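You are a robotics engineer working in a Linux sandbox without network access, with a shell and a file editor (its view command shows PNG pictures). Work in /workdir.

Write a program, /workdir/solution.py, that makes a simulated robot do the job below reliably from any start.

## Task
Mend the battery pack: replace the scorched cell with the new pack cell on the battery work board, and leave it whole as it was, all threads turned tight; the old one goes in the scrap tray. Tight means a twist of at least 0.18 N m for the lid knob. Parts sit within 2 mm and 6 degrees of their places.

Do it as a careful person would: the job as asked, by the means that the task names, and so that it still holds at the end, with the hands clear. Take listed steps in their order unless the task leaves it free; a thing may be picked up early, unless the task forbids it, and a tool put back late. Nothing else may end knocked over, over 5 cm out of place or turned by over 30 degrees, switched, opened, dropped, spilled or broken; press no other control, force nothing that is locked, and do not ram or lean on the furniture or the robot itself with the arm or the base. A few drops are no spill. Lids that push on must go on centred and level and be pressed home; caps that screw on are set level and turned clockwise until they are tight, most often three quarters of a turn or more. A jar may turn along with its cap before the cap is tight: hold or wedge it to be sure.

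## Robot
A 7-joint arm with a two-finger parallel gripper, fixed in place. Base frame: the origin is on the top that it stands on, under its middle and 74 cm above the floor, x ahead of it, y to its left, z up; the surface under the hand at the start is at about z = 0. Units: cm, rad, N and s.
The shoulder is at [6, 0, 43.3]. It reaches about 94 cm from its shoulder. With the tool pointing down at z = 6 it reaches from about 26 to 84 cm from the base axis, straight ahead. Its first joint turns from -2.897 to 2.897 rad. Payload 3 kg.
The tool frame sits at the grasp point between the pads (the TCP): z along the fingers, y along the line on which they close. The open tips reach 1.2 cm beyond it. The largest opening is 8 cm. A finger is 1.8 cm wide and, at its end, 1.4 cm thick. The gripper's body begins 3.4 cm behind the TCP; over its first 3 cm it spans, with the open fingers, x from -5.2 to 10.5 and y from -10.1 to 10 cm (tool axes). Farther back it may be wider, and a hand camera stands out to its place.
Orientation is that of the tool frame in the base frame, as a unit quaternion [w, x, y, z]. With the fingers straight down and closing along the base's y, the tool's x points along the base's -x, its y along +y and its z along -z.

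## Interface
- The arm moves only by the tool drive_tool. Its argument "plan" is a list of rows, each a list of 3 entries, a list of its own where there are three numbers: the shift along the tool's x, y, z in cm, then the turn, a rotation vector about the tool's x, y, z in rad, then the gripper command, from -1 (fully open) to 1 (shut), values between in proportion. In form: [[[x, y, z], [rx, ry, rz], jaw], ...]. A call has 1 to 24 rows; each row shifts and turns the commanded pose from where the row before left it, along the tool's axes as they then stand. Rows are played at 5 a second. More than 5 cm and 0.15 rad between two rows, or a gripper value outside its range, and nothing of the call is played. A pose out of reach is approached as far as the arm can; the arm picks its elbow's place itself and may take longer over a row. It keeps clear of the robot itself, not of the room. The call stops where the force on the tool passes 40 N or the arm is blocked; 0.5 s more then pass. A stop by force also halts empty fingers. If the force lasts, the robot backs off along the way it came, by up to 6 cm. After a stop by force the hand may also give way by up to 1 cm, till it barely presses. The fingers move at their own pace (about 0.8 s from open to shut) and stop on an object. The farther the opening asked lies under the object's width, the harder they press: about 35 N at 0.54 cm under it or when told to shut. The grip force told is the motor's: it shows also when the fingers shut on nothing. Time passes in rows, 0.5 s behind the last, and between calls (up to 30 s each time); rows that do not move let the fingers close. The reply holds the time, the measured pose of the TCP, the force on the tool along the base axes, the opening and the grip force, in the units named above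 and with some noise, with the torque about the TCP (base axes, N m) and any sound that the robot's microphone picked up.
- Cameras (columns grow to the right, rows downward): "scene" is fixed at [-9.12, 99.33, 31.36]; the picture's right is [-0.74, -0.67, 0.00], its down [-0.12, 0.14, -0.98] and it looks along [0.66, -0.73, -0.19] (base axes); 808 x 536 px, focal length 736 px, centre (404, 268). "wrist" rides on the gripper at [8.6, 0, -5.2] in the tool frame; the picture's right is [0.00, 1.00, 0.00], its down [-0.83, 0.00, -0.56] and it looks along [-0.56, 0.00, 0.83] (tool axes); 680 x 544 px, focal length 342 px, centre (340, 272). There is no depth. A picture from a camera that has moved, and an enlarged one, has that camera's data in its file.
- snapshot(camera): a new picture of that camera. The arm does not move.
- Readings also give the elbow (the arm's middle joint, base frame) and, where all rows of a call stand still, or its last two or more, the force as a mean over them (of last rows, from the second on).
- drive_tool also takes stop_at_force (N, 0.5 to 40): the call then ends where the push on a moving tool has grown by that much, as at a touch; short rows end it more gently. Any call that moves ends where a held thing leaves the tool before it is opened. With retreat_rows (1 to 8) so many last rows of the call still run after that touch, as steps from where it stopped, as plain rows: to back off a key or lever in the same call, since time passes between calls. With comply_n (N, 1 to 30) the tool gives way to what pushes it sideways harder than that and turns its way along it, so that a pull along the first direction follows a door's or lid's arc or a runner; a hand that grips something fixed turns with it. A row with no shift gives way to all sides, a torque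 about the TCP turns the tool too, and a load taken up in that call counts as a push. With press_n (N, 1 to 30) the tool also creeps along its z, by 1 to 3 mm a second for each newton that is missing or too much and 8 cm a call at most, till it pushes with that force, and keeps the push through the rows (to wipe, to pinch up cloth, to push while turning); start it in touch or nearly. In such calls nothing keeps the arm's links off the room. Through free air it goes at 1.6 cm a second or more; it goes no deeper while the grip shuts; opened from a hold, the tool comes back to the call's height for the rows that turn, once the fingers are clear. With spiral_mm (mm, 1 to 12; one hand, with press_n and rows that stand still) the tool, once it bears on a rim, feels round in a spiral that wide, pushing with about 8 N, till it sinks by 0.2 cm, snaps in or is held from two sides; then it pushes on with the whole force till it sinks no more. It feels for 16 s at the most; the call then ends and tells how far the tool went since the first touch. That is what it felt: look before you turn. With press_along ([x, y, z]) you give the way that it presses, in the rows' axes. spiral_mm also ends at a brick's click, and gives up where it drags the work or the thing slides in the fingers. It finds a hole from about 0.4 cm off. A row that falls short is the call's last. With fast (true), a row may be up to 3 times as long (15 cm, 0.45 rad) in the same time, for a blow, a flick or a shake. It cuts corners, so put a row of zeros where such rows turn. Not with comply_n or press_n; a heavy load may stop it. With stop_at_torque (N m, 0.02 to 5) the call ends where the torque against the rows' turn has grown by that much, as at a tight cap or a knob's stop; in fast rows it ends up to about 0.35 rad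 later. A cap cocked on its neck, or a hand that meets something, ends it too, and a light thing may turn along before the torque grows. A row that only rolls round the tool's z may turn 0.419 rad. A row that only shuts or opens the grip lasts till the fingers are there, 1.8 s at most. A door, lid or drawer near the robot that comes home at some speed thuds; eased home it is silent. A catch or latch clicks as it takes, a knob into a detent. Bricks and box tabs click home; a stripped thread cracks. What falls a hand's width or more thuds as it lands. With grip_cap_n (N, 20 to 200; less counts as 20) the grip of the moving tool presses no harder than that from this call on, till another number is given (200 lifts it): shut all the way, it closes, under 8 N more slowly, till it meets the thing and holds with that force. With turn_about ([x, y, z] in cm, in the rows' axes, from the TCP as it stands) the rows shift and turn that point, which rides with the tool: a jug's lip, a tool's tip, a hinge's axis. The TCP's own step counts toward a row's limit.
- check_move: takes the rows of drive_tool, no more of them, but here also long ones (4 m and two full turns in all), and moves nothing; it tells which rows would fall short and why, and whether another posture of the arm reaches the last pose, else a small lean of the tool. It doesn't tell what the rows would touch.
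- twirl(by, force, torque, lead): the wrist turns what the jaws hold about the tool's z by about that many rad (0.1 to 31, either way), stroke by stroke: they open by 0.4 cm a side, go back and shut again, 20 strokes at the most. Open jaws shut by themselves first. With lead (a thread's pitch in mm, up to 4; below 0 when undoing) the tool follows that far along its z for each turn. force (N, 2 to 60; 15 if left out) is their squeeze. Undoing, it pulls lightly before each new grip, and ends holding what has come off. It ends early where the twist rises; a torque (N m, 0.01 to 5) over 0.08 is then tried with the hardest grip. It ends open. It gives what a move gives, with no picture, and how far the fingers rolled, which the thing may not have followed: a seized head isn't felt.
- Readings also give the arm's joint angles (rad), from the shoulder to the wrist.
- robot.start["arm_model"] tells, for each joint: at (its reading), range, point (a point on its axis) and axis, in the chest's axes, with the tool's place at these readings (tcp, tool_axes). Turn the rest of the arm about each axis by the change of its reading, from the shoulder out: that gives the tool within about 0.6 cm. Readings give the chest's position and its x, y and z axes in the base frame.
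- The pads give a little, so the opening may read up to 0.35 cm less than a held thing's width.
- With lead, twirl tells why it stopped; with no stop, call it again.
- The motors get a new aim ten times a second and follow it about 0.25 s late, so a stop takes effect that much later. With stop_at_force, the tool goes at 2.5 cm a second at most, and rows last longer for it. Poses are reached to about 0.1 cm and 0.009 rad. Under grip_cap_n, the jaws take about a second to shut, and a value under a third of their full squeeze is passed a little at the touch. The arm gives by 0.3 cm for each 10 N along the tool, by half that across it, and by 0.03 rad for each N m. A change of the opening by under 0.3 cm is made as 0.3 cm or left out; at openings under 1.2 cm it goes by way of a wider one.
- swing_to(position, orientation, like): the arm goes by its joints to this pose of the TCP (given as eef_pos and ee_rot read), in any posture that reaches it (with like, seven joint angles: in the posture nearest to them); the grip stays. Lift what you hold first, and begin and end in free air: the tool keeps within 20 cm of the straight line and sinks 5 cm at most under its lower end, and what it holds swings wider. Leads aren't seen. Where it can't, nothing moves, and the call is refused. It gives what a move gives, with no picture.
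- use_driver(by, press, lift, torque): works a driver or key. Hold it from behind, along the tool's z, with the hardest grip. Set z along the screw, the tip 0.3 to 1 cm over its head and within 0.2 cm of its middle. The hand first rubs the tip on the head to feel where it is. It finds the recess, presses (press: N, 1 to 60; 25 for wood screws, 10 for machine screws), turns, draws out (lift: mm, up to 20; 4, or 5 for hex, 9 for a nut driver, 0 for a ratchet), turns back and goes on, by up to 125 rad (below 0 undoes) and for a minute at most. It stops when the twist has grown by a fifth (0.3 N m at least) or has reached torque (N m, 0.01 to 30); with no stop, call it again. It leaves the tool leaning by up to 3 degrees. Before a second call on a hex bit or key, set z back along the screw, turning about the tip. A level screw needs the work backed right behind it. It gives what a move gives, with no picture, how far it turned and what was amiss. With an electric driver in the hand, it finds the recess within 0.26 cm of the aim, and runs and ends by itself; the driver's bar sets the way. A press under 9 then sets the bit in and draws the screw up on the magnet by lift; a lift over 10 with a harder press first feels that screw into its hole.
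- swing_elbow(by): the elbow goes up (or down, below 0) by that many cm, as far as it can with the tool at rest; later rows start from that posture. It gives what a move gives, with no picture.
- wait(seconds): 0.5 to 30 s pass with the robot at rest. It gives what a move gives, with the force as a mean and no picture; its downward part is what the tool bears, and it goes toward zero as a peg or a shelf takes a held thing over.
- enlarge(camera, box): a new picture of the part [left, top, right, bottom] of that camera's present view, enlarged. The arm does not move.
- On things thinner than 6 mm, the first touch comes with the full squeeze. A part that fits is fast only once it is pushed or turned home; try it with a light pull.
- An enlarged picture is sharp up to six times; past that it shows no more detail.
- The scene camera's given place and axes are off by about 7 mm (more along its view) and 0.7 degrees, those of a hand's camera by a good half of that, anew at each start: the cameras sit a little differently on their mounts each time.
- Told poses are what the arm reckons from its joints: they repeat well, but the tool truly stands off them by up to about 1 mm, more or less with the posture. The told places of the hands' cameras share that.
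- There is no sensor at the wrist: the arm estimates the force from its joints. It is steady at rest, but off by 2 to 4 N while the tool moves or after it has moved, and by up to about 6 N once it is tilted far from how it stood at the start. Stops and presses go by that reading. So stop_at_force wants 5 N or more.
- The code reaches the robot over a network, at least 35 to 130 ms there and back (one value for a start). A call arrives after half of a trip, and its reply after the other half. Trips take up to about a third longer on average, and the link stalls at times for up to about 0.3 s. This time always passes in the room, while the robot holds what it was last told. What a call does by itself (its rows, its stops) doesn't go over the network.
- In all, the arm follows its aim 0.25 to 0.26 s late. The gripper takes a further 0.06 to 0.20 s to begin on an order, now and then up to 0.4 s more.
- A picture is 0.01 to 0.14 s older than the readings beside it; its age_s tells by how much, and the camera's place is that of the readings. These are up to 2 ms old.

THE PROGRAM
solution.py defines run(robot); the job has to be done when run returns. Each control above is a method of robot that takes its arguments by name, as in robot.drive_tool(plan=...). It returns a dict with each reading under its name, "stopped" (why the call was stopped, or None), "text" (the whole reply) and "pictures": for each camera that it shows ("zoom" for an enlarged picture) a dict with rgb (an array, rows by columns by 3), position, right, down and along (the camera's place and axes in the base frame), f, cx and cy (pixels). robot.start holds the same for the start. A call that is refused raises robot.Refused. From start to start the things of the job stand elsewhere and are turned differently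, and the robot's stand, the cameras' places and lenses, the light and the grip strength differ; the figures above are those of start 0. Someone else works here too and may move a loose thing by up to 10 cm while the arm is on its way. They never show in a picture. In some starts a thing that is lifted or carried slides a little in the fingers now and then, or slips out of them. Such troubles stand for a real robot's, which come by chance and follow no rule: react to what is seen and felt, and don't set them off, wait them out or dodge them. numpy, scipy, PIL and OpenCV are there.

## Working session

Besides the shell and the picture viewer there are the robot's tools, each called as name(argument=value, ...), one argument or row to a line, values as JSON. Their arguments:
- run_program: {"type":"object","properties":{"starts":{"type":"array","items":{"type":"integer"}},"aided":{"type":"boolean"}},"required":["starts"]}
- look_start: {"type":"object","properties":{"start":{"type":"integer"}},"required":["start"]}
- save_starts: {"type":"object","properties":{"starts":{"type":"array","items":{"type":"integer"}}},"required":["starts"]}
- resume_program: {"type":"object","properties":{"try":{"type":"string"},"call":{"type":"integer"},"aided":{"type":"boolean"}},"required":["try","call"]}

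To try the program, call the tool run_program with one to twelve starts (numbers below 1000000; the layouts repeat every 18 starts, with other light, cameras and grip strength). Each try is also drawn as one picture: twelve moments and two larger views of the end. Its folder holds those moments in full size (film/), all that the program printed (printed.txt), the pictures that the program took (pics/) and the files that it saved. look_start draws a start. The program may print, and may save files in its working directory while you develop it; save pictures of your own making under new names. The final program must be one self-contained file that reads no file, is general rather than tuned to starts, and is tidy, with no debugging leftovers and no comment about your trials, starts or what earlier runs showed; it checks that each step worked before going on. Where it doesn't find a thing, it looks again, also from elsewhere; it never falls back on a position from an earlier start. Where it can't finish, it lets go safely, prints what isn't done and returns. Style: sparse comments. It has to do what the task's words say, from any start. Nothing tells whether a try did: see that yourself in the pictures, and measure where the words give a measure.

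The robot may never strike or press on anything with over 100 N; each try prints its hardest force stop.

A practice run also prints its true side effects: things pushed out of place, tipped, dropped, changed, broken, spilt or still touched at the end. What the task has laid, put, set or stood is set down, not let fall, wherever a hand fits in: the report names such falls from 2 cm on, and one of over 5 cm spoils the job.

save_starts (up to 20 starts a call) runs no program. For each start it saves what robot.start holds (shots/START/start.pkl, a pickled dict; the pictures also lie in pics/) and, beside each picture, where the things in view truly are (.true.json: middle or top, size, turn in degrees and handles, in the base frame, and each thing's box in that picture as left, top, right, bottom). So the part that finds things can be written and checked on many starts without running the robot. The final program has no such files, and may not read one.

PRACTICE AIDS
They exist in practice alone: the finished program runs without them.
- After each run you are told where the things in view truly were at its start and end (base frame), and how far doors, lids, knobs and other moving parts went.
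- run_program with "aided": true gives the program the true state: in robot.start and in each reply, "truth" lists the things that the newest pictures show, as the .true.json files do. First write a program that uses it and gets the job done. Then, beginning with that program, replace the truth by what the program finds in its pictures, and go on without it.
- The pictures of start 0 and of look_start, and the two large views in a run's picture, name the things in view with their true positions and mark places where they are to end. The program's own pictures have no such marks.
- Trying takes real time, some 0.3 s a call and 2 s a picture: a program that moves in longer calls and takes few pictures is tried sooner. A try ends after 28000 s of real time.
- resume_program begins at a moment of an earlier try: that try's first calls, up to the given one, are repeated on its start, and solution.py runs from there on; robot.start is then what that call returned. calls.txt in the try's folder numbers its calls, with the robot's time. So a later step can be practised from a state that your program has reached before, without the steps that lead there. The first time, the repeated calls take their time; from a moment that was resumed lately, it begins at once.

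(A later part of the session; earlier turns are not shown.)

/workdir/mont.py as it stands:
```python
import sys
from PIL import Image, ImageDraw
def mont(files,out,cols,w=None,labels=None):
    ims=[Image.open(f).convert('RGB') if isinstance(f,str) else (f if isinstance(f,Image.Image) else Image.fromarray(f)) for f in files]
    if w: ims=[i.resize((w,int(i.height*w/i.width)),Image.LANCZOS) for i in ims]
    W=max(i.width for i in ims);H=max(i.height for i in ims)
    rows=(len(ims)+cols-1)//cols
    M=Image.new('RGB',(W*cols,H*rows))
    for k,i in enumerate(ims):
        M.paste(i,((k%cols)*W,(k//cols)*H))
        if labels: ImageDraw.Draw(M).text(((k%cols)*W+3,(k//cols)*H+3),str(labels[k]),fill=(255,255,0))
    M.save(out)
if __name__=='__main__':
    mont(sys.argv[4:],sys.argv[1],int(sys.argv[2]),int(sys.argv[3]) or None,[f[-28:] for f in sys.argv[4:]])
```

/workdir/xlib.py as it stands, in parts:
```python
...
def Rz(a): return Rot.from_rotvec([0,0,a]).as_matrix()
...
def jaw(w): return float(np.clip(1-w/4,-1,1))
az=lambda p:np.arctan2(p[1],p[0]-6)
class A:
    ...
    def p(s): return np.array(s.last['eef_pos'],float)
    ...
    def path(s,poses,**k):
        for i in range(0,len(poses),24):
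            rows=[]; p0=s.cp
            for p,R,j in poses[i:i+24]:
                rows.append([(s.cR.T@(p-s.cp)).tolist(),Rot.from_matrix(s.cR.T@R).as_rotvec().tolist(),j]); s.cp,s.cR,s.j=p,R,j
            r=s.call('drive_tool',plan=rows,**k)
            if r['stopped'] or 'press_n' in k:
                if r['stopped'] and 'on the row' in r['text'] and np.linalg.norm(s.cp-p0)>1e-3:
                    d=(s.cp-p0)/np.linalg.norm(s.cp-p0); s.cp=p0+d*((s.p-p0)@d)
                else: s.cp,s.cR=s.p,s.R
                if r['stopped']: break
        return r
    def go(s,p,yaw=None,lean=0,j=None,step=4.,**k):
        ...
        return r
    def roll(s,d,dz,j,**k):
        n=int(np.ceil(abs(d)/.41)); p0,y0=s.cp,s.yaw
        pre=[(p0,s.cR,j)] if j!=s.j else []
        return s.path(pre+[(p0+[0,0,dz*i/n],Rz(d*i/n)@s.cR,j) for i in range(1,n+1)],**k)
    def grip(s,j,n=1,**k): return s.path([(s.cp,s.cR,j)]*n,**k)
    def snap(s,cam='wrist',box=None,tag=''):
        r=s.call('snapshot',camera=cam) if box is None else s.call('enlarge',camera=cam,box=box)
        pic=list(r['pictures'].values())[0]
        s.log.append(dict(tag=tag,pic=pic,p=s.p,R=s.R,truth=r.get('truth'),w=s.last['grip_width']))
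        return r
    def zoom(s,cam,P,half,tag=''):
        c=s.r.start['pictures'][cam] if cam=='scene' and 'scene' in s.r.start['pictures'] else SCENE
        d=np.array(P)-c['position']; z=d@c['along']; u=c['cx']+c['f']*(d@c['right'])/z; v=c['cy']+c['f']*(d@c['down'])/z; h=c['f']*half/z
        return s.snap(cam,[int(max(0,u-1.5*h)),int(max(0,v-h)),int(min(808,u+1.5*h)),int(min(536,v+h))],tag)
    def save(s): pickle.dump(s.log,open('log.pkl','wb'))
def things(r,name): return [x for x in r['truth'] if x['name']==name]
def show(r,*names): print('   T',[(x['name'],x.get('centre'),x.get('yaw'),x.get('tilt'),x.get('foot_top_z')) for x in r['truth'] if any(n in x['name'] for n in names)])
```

```bash
cd /workdir; grep -v "^\[" runs/006_start3/printed.txt | cut -c1-170 | sed -n '1,36p;54,72p' ; python3 -c "
import pickle
from mont import mont
L=pickle.load(open('runs/006_start3/log.pkl','rb'))
print([l['tag'] for l in L])
S=L[-11:]
S=[S[i] for i in (0,2,3,4,5,6,7,8,9)]
mont([l['pic']['rgb'] for l in S],'v/a.png',3,660,[l['tag'] for l in S])"
```

```text
#2 1.0 1 drive  [46.49, -3.55, 36.0] e[-0.04  0.03  0.  ][ 0.  0. -0.] F [-1.3, 0.5, -0.5] Tz -0.05 g 8.0 0.0 q7 -0.052 
#3 3.0 4 drive  [62.03, -23.83, 35.99] e[ 0.03 -0.03 -0.01][ 2.  4. -2.] F [-1.5, -0.6, -0.1] Tz -0.18 g 8.0 0.1 q7 -0.457 
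#5 4.2 7 drive  [62.05, -23.83, 23.99] e[ 0.05 -0.03 -0.01][ 0.  2. -2.] F [-1.4, 0.4, 1.1] Tz -0.22 g 8.0 0.1 q7 -0.501 
#7 7.2 10 drive  [62.06, -21.82, 17.99] e[ 0.06 -0.02 -0.01][-1.  4.  0.] F [-0.5, -1.1, 0.5] Tz -0.13 g 8.0 0.1 q7 -1.894 
#9 10.3 15 drive  [58.08, -23.77, 22.02] e[0.08 0.03 0.02][-2. -4.  4.] F [0.0, -0.2, -1.4] Tz -0.3 g 8.0 0.1 q7 -3.405 
#11 15.7 21 drive  [60.81, -25.17, 19.27] e[0.07 0.   0.01][ 4. -2.  2.] F [-0.2, 0.3, -0.2] Tz -0.08 g 8.0 0.1 q7 -0.468 
#12 18.5 24 drive  [62.1, -25.78, 18.08] e[0.1  0.02 0.08][ 0. -3. -0.] F [-1.8, 0.7, -0.4] Tz -0.19 g 8.0 0.1 q7 0.838 
#14 21.6 28 drive  [62.07, -23.81, 18.1] e[ 0.07 -0.01  0.1 ][-2.  4. 10.] F [-1.3, -0.5, 0.3] Tz -0.16 g 8.0 0.1 q7 -0.52 
#15 22.3 30 drive  [62.07, -23.8, 18.09] e[0.05 0.   0.09][-0.  4.  6.] F [-1.2, -0.5, 0.3] Tz -0.15 g 8.0 0.0 q7 -0.518 
#16 23.1 31 drive  [62.07, -23.8, 18.09] e[0.03 0.   0.09][-0.  2.  6.] F [-1.2, -0.5, 0.3] Tz -0.15 g 8.0 0.0 q7 -0.518 
#17 23.9 31 drive  [62.07, -23.8, 18.09] e[0.01 0.   0.09][-0.  2.  6.] F [-1.1, -0.4, 0.2] Tz -0.15 g 8.0 0.0 q7 -0.518 
#18 24.7 32 drive  [62.13, -23.76, 18.1] e[0.05 0.04 0.1 ][-0.  4.  8.] F [-1.2, -0.6, 0.1] Tz -0.14 g 8.0 0.0 q7 -0.517 
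#19 25.8 34 drive  [62.12, -23.76, 18.11] e[0.04 0.04 0.11][-0.  4.  6.] F [-1.2, -0.6, 0.1] Tz -0.15 g 8.0 0.1 q7 -0.517 
#20 26.6 35 drive  [62.12, -23.91, 18.08] e[ 0.04 -0.06  0.08][-0.  4.  6.] F [-0.9, -0.9, -0.1] Tz -0.18 g 8.0 0.0 q7 -0.518 
#21 27.4 37 drive  [62.12, -23.9, 18.08] e[0.04 0.   0.08][-0.  4.  6.] F [-1.0, -0.8, 0.0] Tz -0.18 g 8.0 0.0 q7 -0.518 
#22 28.2 38 drive  [62.13, -23.89, 18.08] e[0.05 0.06 0.08][-0.  4.  6.] F [-0.9, -0.8, -0.1] Tz -0.18 g 8.0 0.1 q7 -0.518 
#23 32.4 43 drive  [55.24, -23.81, 16.51] e[ 0.04 -0.01  0.21][ 1. -2. -1.] F [-2.0, -0.6, -0.1] Tz -0.12 g 3.78 0.1 q7 1.463 
#24 33.6 45 drive  [55.16, -23.83, 12.49] e[-0.04 -0.03  0.19][0. 0. 4.] F [-1.1, -0.3, -0.1] Tz -0.33 g 3.78 0.1 q7 1.405 
#26 37.4 69 drive  [55.24, -23.79, 12.55] e[0.04 0.01 0.17][0. 0. 4.] F [-1.0, -0.4, -0.8] Tz -0.25 g 2.62 42.8 q7 -3.004 
#27 41.0 74 drive  [55.2, -23.79, 12.59] e[0.   0.01 0.21][-2. -1. -1.] F [0.0, -0.1, 0.0] Tz -0.22 g 3.72 0.1 q7 1.408 
#28 44.6 92 drive  [55.2, -23.82, 12.68] e[ 0.   -0.02  0.21][-0. -2.  6.] F [-1.2, -1.2, -0.6] Tz -0.29 g 2.64 43.1 q7 -2.993 
#29 48.1 98 drive  [55.2, -23.83, 12.75] e[ 0.   -0.03  0.28][-0. -4. -5.] F [-0.9, -0.3, 0.4] Tz -0.12 g 3.74 0.0 q7 1.421 
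#30 52.5 111 drive  [55.25, -23.78, 12.84] e[0.05 0.02 0.29][-4. -4.  6.] F [-1.1, -0.8, -2.7] Tz -0.01 g 2.66 43.5 q7 -2.998 
#31 56.8 116 drive  [55.2, -23.82, 12.87] e[ 0.   -0.02  0.32][-2. -1.  6.] F [-1.5, 0.1, 0.2] Tz -0.17 g 3.67 0.1 q7 1.417 
#32 60.4 129 drive  [55.25, -23.83, 13.01] e[ 0.05 -0.03  0.37][-2.  2.  8.] F [-3.9, -0.9, -1.6] Tz -0.16 g 2.68 42.7 q7 -3.014 
#33 64.0 133 drive  [55.23, -23.79, 13.02] e[0.03 0.01 0.38][-2. -1. -3.] F [-1.3, -1.1, -0.5] Tz -0.16 g 3.69 0.1 q7 1.421 
#34 67.9 145 drive  [55.26, -23.84, 13.19] e[ 0.06 -0.04  0.47][0. 4. 8.] F [-1.9, 0.0, -0.3] Tz -0.25 g 2.7 43.2 q7 -3.021 
#35 69.1 149 drive  [55.22, -23.83, 14.0] e[ 0.02 -0.03  0.48][0. 4. 6.] F [-1.6, 0.0, -1.3] Tz -0.28 g 2.7 43.0 q7 -3.026 
   T [('lid knob', [55.2, -23.8, 12.8], 77.0, 0, [12.0, 13.6]), ('lid knob', [68.8, -23.8, 11.4], 0.0, 0, [10.7, 12.2]), ('cell case', [62.0, -23.8, 6.4], 0.0, 0, [1.4, 1
#37 69.9 151 drive  [55.25, -23.82, 16.99] e[ 0.05 -0.02  0.47][-2.  0.  6.] F [0.1, 0.4, -1.5] Tz -0.18 g 2.7 43.2 q7 -3.061 
#38 74.9 158 drive  [48.95, -14.89, 16.6] e[-0.05 -0.09  0.6 ][ 0. -2.  8.] F [0.1, -0.3, -1.8] Tz -0.12 g 2.7 42.6 q7 -0.356 
#39 76.5 162 drive  [49.05, -14.9, 4.68] e[ 0.05 -0.1   0.48][ 0. -2.  4.] F [-0.6, -1.1, -0.8] Tz -0.12 g 2.7 42.8 q7 -0.36 
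#40 78.0 166 drive {'stop_at_force': 5} [49.06, -14.88, 3.35] e[ 0.06 -0.08  0.85][ 0. -2.  4.] F [-0.9, -0.1, -0.2] Tz -0.09 g 2.7 43.0 q7 -0.358 stopped in row 1: the f
#42 79.0 168 drive  [49.06, -14.88, 3.35] e[ 0.06 -0.08  0.  ][ 0. -2.  4.] F [-0.8, -0.1, -0.7] Tz -0.1 g 3.99 0.1 q7 -0.358 
#43 80.4 170 drive  [48.95, -14.85, 16.03] e[-0.05 -0.05  0.03][-2. -4.  4.] F [-1.8, 0.6, -0.2] Tz -0.11 g 3.99 0.0 q7 -0.349 
   T [('lid knob', [49.2, -14.9, 2.2], -92.0, 0, [1.4, 2.9]), ('lid knob', [68.8, -23.8, 11.4], 0.0, 0, [10.7, 12.2])]
#64 130.7 289 drive  [44.88, -14.95, 3.25] e[-0.12 -0.15  0.  ][ 0. -2. 10.] F [-0.2, -0.3, -0.2] Tz -0.14 g 3.97 0.1 q7 -0.251 
#65 132.2 291 drive  [44.89, -14.94, 16.06] e[-0.11 -0.14  0.06][-2. -4. 10.] F [-1.3, 0.9, -0.8] Tz -0.29 g 3.97 0.1 q7 -0.302 
   T [('lid knob', [49.2, -14.9, 2.2], -92.0, 0, [1.4, 2.9]), ('lid knob', [45.0, -14.9, 2.2], -95.0, 0, [1.4, 2.9])]
#67 133.9 293 drive  [61.95, -23.85, 15.99] e[-0.05 -0.05 -0.01][ 2.  2. 10.] F [-1.2, 0.3, -0.6] Tz -0.13 g 5.47 0.0 q7 -0.353 
#69 135.1 295 drive  [62.05, -23.83, 10.1] e[ 0.05 -0.03  0.1 ][-2. -4. 10.] F [-0.3, 0.8, 0.2] Tz -0.04 g 5.47 0.0 q7 -0.342 
#71 136.4 300 drive  [62.02, -23.81, 10.05] e[ 0.02 -0.01  0.05][-2. -4. 10.] F [-0.3, 0.7, 0.0] Tz -0.08 g 3.55 42.5 q7 -0.342 
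#73 138.0 308 drive  [62.02, -23.86, 14.01] e[ 0.02 -0.06  0.01][-2. -4. 10.] F [0.0, -0.5, -0.2] Tz -0.28 g 3.61 43.2 q7 -0.351 
#76 139.9 312 drive  [42.03, -33.96, 16.04] e[ 0.03 -0.16  0.04][ 0. -4. 10.] F [-0.5, -0.7, 0.3] Tz -0.02 g 3.59 42.9 q7 -0.731 
#77 141.6 315 drive  [42.04, -34.03, 2.63] e[ 0.04 -0.23  0.03][-2. -4. 10.] F [-0.8, -0.7, -0.1] Tz -0.08 g 3.59 43.2 q7 -0.709 
#78 142.9 318 drive {'stop_at_force': 5} [42.13, -33.96, 1.59] e[ 0.13 -0.16  0.79][-2. -4. 10.] F [-1.3, 0.7, 0.3] Tz 0.05 g 3.59 42.9 q7 -0.705 stopped in row 1: the fo
#79 143.9 319 drive  [42.02, -34.01, 1.57] e[ 0.02 -0.21 -0.02][ 0. -4. 10.] F [-1.5, 0.5, 0.3] Tz 0.09 g 5.49 0.1 q7 -0.707 
#80 145.3 320 drive  [42.0, -33.94, 16.0] e[ 0.   -0.14  0.  ][-2. -4. 10.] F [-2.0, -1.3, -1.2] Tz -0.18 g 5.49 0.0 q7 -0.728 
#82 147.1 323 drive  [62.01, -23.79, 15.99] e[ 0.01  0.01 -0.01][-2.  2.  6.] F [-1.6, -0.7, 0.4] Tz -0.02 g 5.49 0.1 q7 -0.351 
#85 150.2 328 drive  [61.96, -23.8, 13.9] e[-0.04  0.   -0.1 ][-4. -1.  8.] F [-0.1, 0.2, 0.8] Tz -0.24 g 8.0 0.1 q7 -1.7 
#87 151.3 330 drive  [61.92, -16.82, 15.94] e[-0.08 -0.02 -0.06][-4. -1.  6.] F [-0.2, -1.5, 0.4] Tz -0.27 g 8.0 0.1 q7 -1.585 
['top', 'cal', 'cal', 'cal', 'cal', 'knob', 'knob up', 'knob down', 'parked', 'knob', 'knob up', 'knob down', 'parked', 'lid', 'lid open', 'lid held', 'lid up', '', 'lid parked', 'pcb', '', 'pcb', 'pcb']
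```

View /workdir/v/a.png

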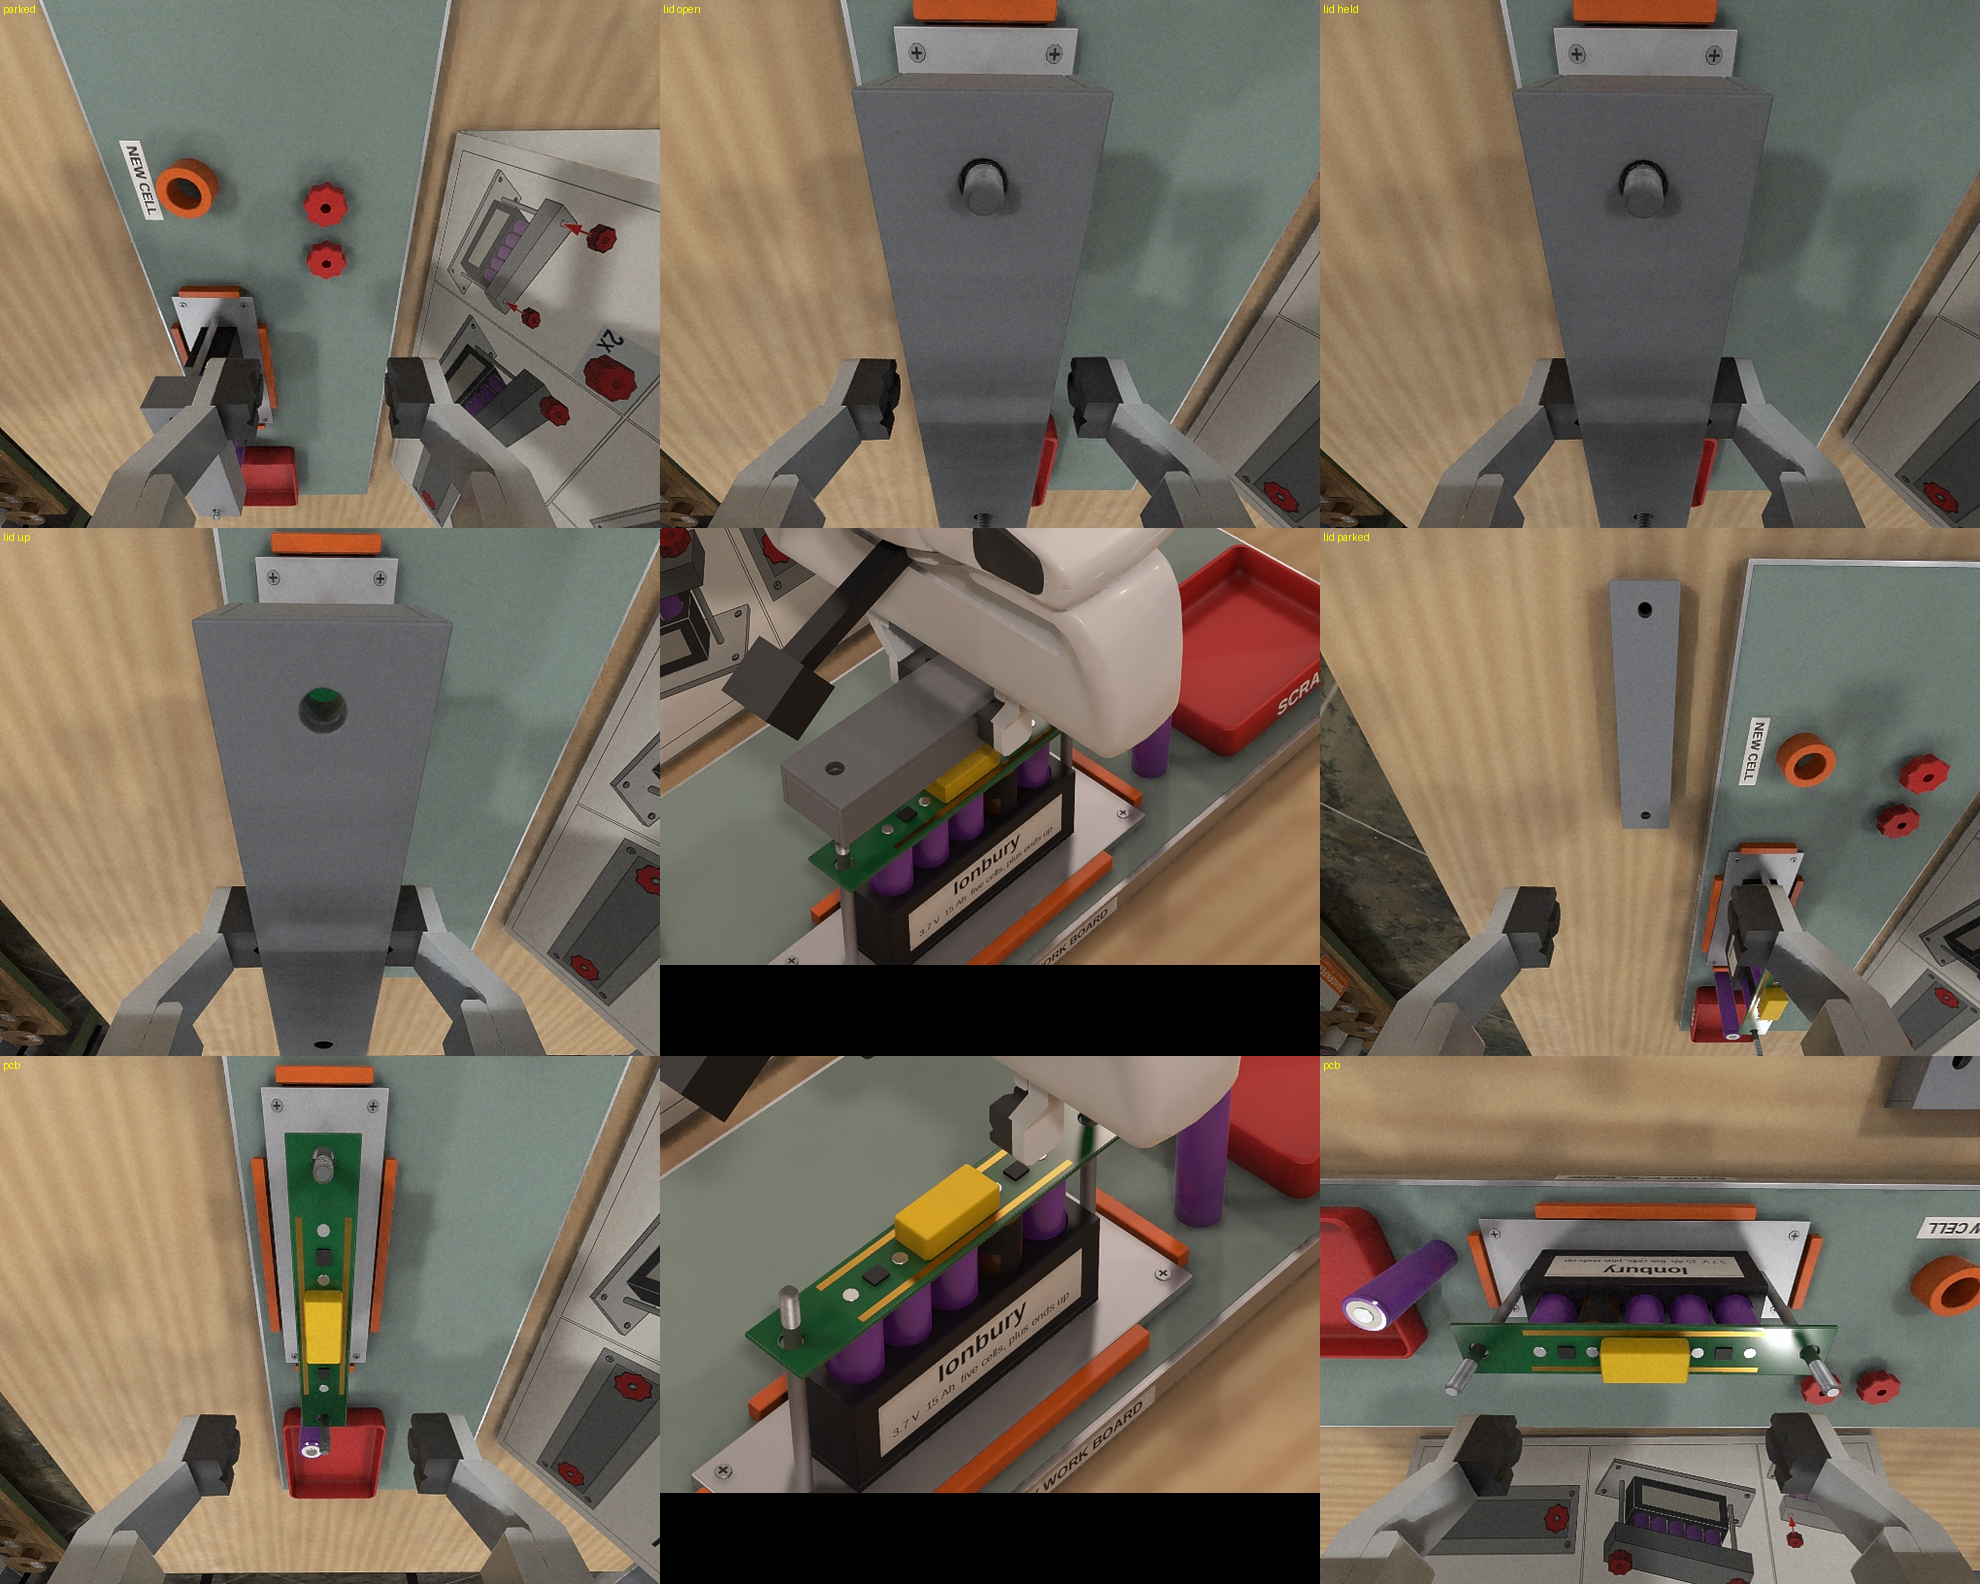

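```bash
cd /workdir; python3 - <<'E'
s=open('xlib.py').read()
s=s.replace("""rows.append([(s.cR.T@(p-s.cp)).tolist(),Rot.from_matrix(s.cR.T@R).as_rotvec().tolist(),j]); s.cp,s.cR,s.j=p,R,j""",
"""sh=(s.cR.T@(p-s.cp)).round(2); rv=Rot.from_matrix(s.cR.T@R).as_rotvec().round(3)
                if abs(rv[2])>.15: rv[:2]=0
                rows.append([sh.tolist(),rv.tolist(),j]); s.cp=s.cp+s.cR@sh; s.cR=s.cR@Rot.from_rotvec(rv).as_matrix(); s.j=j""")
s=s.replace("def roll(s,d,dz,j,**k):\n        n=int(np.ceil(abs(d)/.41)); p0,y0=s.cp,s.yaw","def roll(s,d,dz,j,rate=.41,**k):\n        n=int(np.ceil(abs(d)/rate)); p0,y0=s.cp,s.yaw")
s=s.replace("pre=[(p0,s.cR,j)] if j!=s.j else []","pre=[(p0,s.cR,j)] if j!=s.j else []; R0=s.cR")
s=s.replace("Rz(d*i/n)@s.cR,j)","R0@Rz(-d*i/n),j)")
s=s.replace("    def grip(s,j","""    def goto_meas(s,p,tol=.04,tries=4):
        for i in range(tries):
            e=np.array(p)-s.p
            if np.abs(e[:2]).max()<tol: break
            s.path([(s.cp+e*[.8,.8,0],s.cR,s.j)])
    def grip(s,j""")
open('xlib.py','w').write(s)
E
cat > x1.py <<'E'
def run(robot):
    a=A(robot)
    lid=things(robot.start,'pack lid')[0]
    ks=[np.array(k['centre']) for k in things(robot.start,'lid knob')]
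    c=(np.array(lid['centre'])+ks[0]+ks[1])/3; c[2]=0; yaw=np.radians(lid['yaw'])
    L=lambda x,y,z: c+Rz(yaw)@[x,y,z]
    ty=yaw if abs((yaw-az(c)+np.pi)%(2*np.pi)-np.pi)<1.6 else yaw+np.pi
    a.go([*a.p[:2],36]); a.go(L(0,0,36),ty); a.snap(tag='top')
    for yy,off,z in ((0,0,24),(np.pi/2,2,18),(np.pi,4,22),(-np.pi/2,2,18)):
        a.go(L(0,0,z)+Rz(ty+yy)@[off,0,0],ty+yy); a.snap(tag='cal'); a.zoom('scene',a.p+[0,0,4],13,'hand')
    parks=[L(-13,10,0),L(-13,6,0)]; mem=[]
    for sx,park in zip((-1,1),parks):
        K=L(6.8*sx,0,12.3)
        a.go(K+[0,0,4],az(K)-1.9,j=jaw(3.8)); a.go(K,step=1.5); a.snap(tag='knob')
        st=5.4
        for i in range(5):
            a.roll(st,st/62.83,1)
            if i<4: a.roll(-st,0,jaw(3.7))
        a.go(a.cp+[0,0,.8],step=.4); r=a.snap(tag='knob up'); show(r,'knob','case')
        a.go(a.cp+[0,0,3]); a.go(park+[0,0,16],ty); a.go(park+[0,0,4.2],step=3); a.go(park+[0,0,2.5],stop_at_force=5)
        mem.append(a.p)
        a.snap(tag='knob down'); a.grip(jaw(4)); a.go(park+[0,0,16]); r=a.snap(tag='parked'); show(r,'knob')
    def carry(name,z,w,P,zP):
        a.go(L(0,0,16),ty,j=jaw(w+2)); r=a.snap(tag=name); show(r,name,'case'); a.go(L(0,0,z),step=2); a.grip(1); a.snap(tag=name+' held'); p0=a.p
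        a.go(L(0,0,z+4),step=.8); r=a.snap(tag=name+' up'); show(r,name,'case')
        a.go(P+[0,0,z+4]); a.go(P+[0,0,zP+1],step=3); a.go(P+[0,0,zP-.8],stop_at_force=5); p1=a.p
        a.grip(jaw(w+2)); a.go(P+[0,0,16]); r=a.snap(tag=name+' parked'); show(r,name)
        return p0,p1
    lidm=carry('lid',10,3.6,L(-22,-9.5,0),1.5)
    pcbm=carry('contact',10.3,1.6,L(-22,-16,0),1.6)
    a.go(L(0,0,16),ty); r=a.snap(tag='cells'); a.zoom('scene',L(0,0,8),7)
    S=np.array(things(r,'scorched cell')[0]['centre']); S[2]=0
    a.go(S+[0,0,8.3],j=jaw(3.2),step=2); a.grip(1); a.snap(tag='old held'); ps=a.p
    a.go(S+[0,0,10],stop_at_force=15); a.go(S+[0,0,16],step=2); r=a.snap(tag='old up'); show(r,'scorched','case')
    T=np.array(things(robot.start,'scrap')[0]['top']); T[2]=0; T=T-Rz(ty)@[2,0,0]
    a.go(a.cp+[0,0,3]); a.go(T+[0,0,19]); a.go(T+[0,0,9],step=3); a.go(T+[0,0,7],stop_at_force=5); a.grip(jaw(3.5)); a.go(T+[0,0,18]); r=a.snap(tag='scrap'); show(r,'scorched')
    a.go(S+[0,0,14]); a.snap(tag='empty'); a.go(S+[0,0,14]+Rz(ty)@[8,0,0]); r=a.snap(tag='empty'); a.snap(box=[240,0,440,160],tag='empty')
    N=[np.array(t['centre']) for t in r['truth']+robot.start['truth'] if t['name']=='pack cell' and np.linalg.norm(np.array(t['centre'])[:2]-c[:2])>6][0]
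    top=N[2]+3.25; N[2]=0
    side=np.sign((Rz(-yaw)@(N-c))[1]); ny=yaw-side*np.pi/2
    a.go(N+[0,0,17],ny); r=a.snap(tag='new'); a.go(N+[0,0,top+3],step=3); a.snap(tag='new'); a.go(N+[0,0,top-.4],step=2); a.grip(1); a.snap(tag='new held')
    a.go(N+[0,0,19]); a.go(S+[0,0,19],ty); a.go(S+[0,0,15.3]); a.goto_meas(ps); r=a.snap(tag='new over'); show(r,'cell')
    a.go(a.cp*[1,1,0]+[0,0,7.9],stop_at_force=7); r=a.snap(tag='new in'); show(r,'cell')
    a.grip(jaw(3.2)); a.go(a.cp*[1,1,0]+[0,0,16]); r=a.snap(tag='cells'); show(r,'cell')
    for name,(p0,p1),w,zz in (('contact',pcbm,1.6,3.0),('lid',lidm,3.6,3.3)):
        a.go(p1*[1,1,0]+[0,0,16],ty,j=jaw(w+2)); a.snap(tag=name+' again'); a.go(p1,step=3); a.goto_meas(p1); a.grip(1); a.snap(tag=name+' reheld')
        a.go(p1*[1,1,0]+[0,0,15]); a.go(p0*[1,1,0]+[0,0,15]); a.go(p0+[0,0,zz]); a.goto_meas(p0); r=a.snap(tag=name+' over'); show(r,name,'case')
        a.go(a.cp*[1,1,0]+[0,0,p0[2]-.5],stop_at_force=7); r=a.snap(tag=name+' in'); show(r,name,'case')
        a.grip(jaw(w+2)); a.go(a.cp*[1,1,0]+[0,0,16]); r=a.snap(tag=name+' on'); show(r,name,'case')
    for sx,p1 in zip((1,-1),mem[::-1]):
        K=L(6.8*sx,0,0)
        a.go(p1*[1,1,0]+[0,0,16],ty,j=jaw(3.8)); a.go(p1+[0,0,-.1],step=3); a.grip(1); a.snap(tag='knob reheld')
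        a.go(p1*[1,1,0]+[0,0,15]); a.go(K+[0,0,15],az(K)+3.4); a.go(K+[0,0,13.6]); a.goto_meas(K); r=a.snap(tag='knob over'); show(r,'knob','case')
        a.go(a.cp-[0,0,1.5],stop_at_force=6); r=a.snap(tag='knob on'); show(r,'knob')
        for i in range(7):
            r=a.roll(-5.4,-5.4/62.83,1,stop_at_torque=.25); st=r['stopped']
            r=a.snap(tag='turn'); show(r,'knob','lid','case')
            if st: break
            a.roll(5.4,0,jaw(3.7))
        a.grip(jaw(4)); a.go(a.cp+[0,0,4])
    a.save()
E
cat xlib.py x1.py > solution.py
```

```text
(no output)
```

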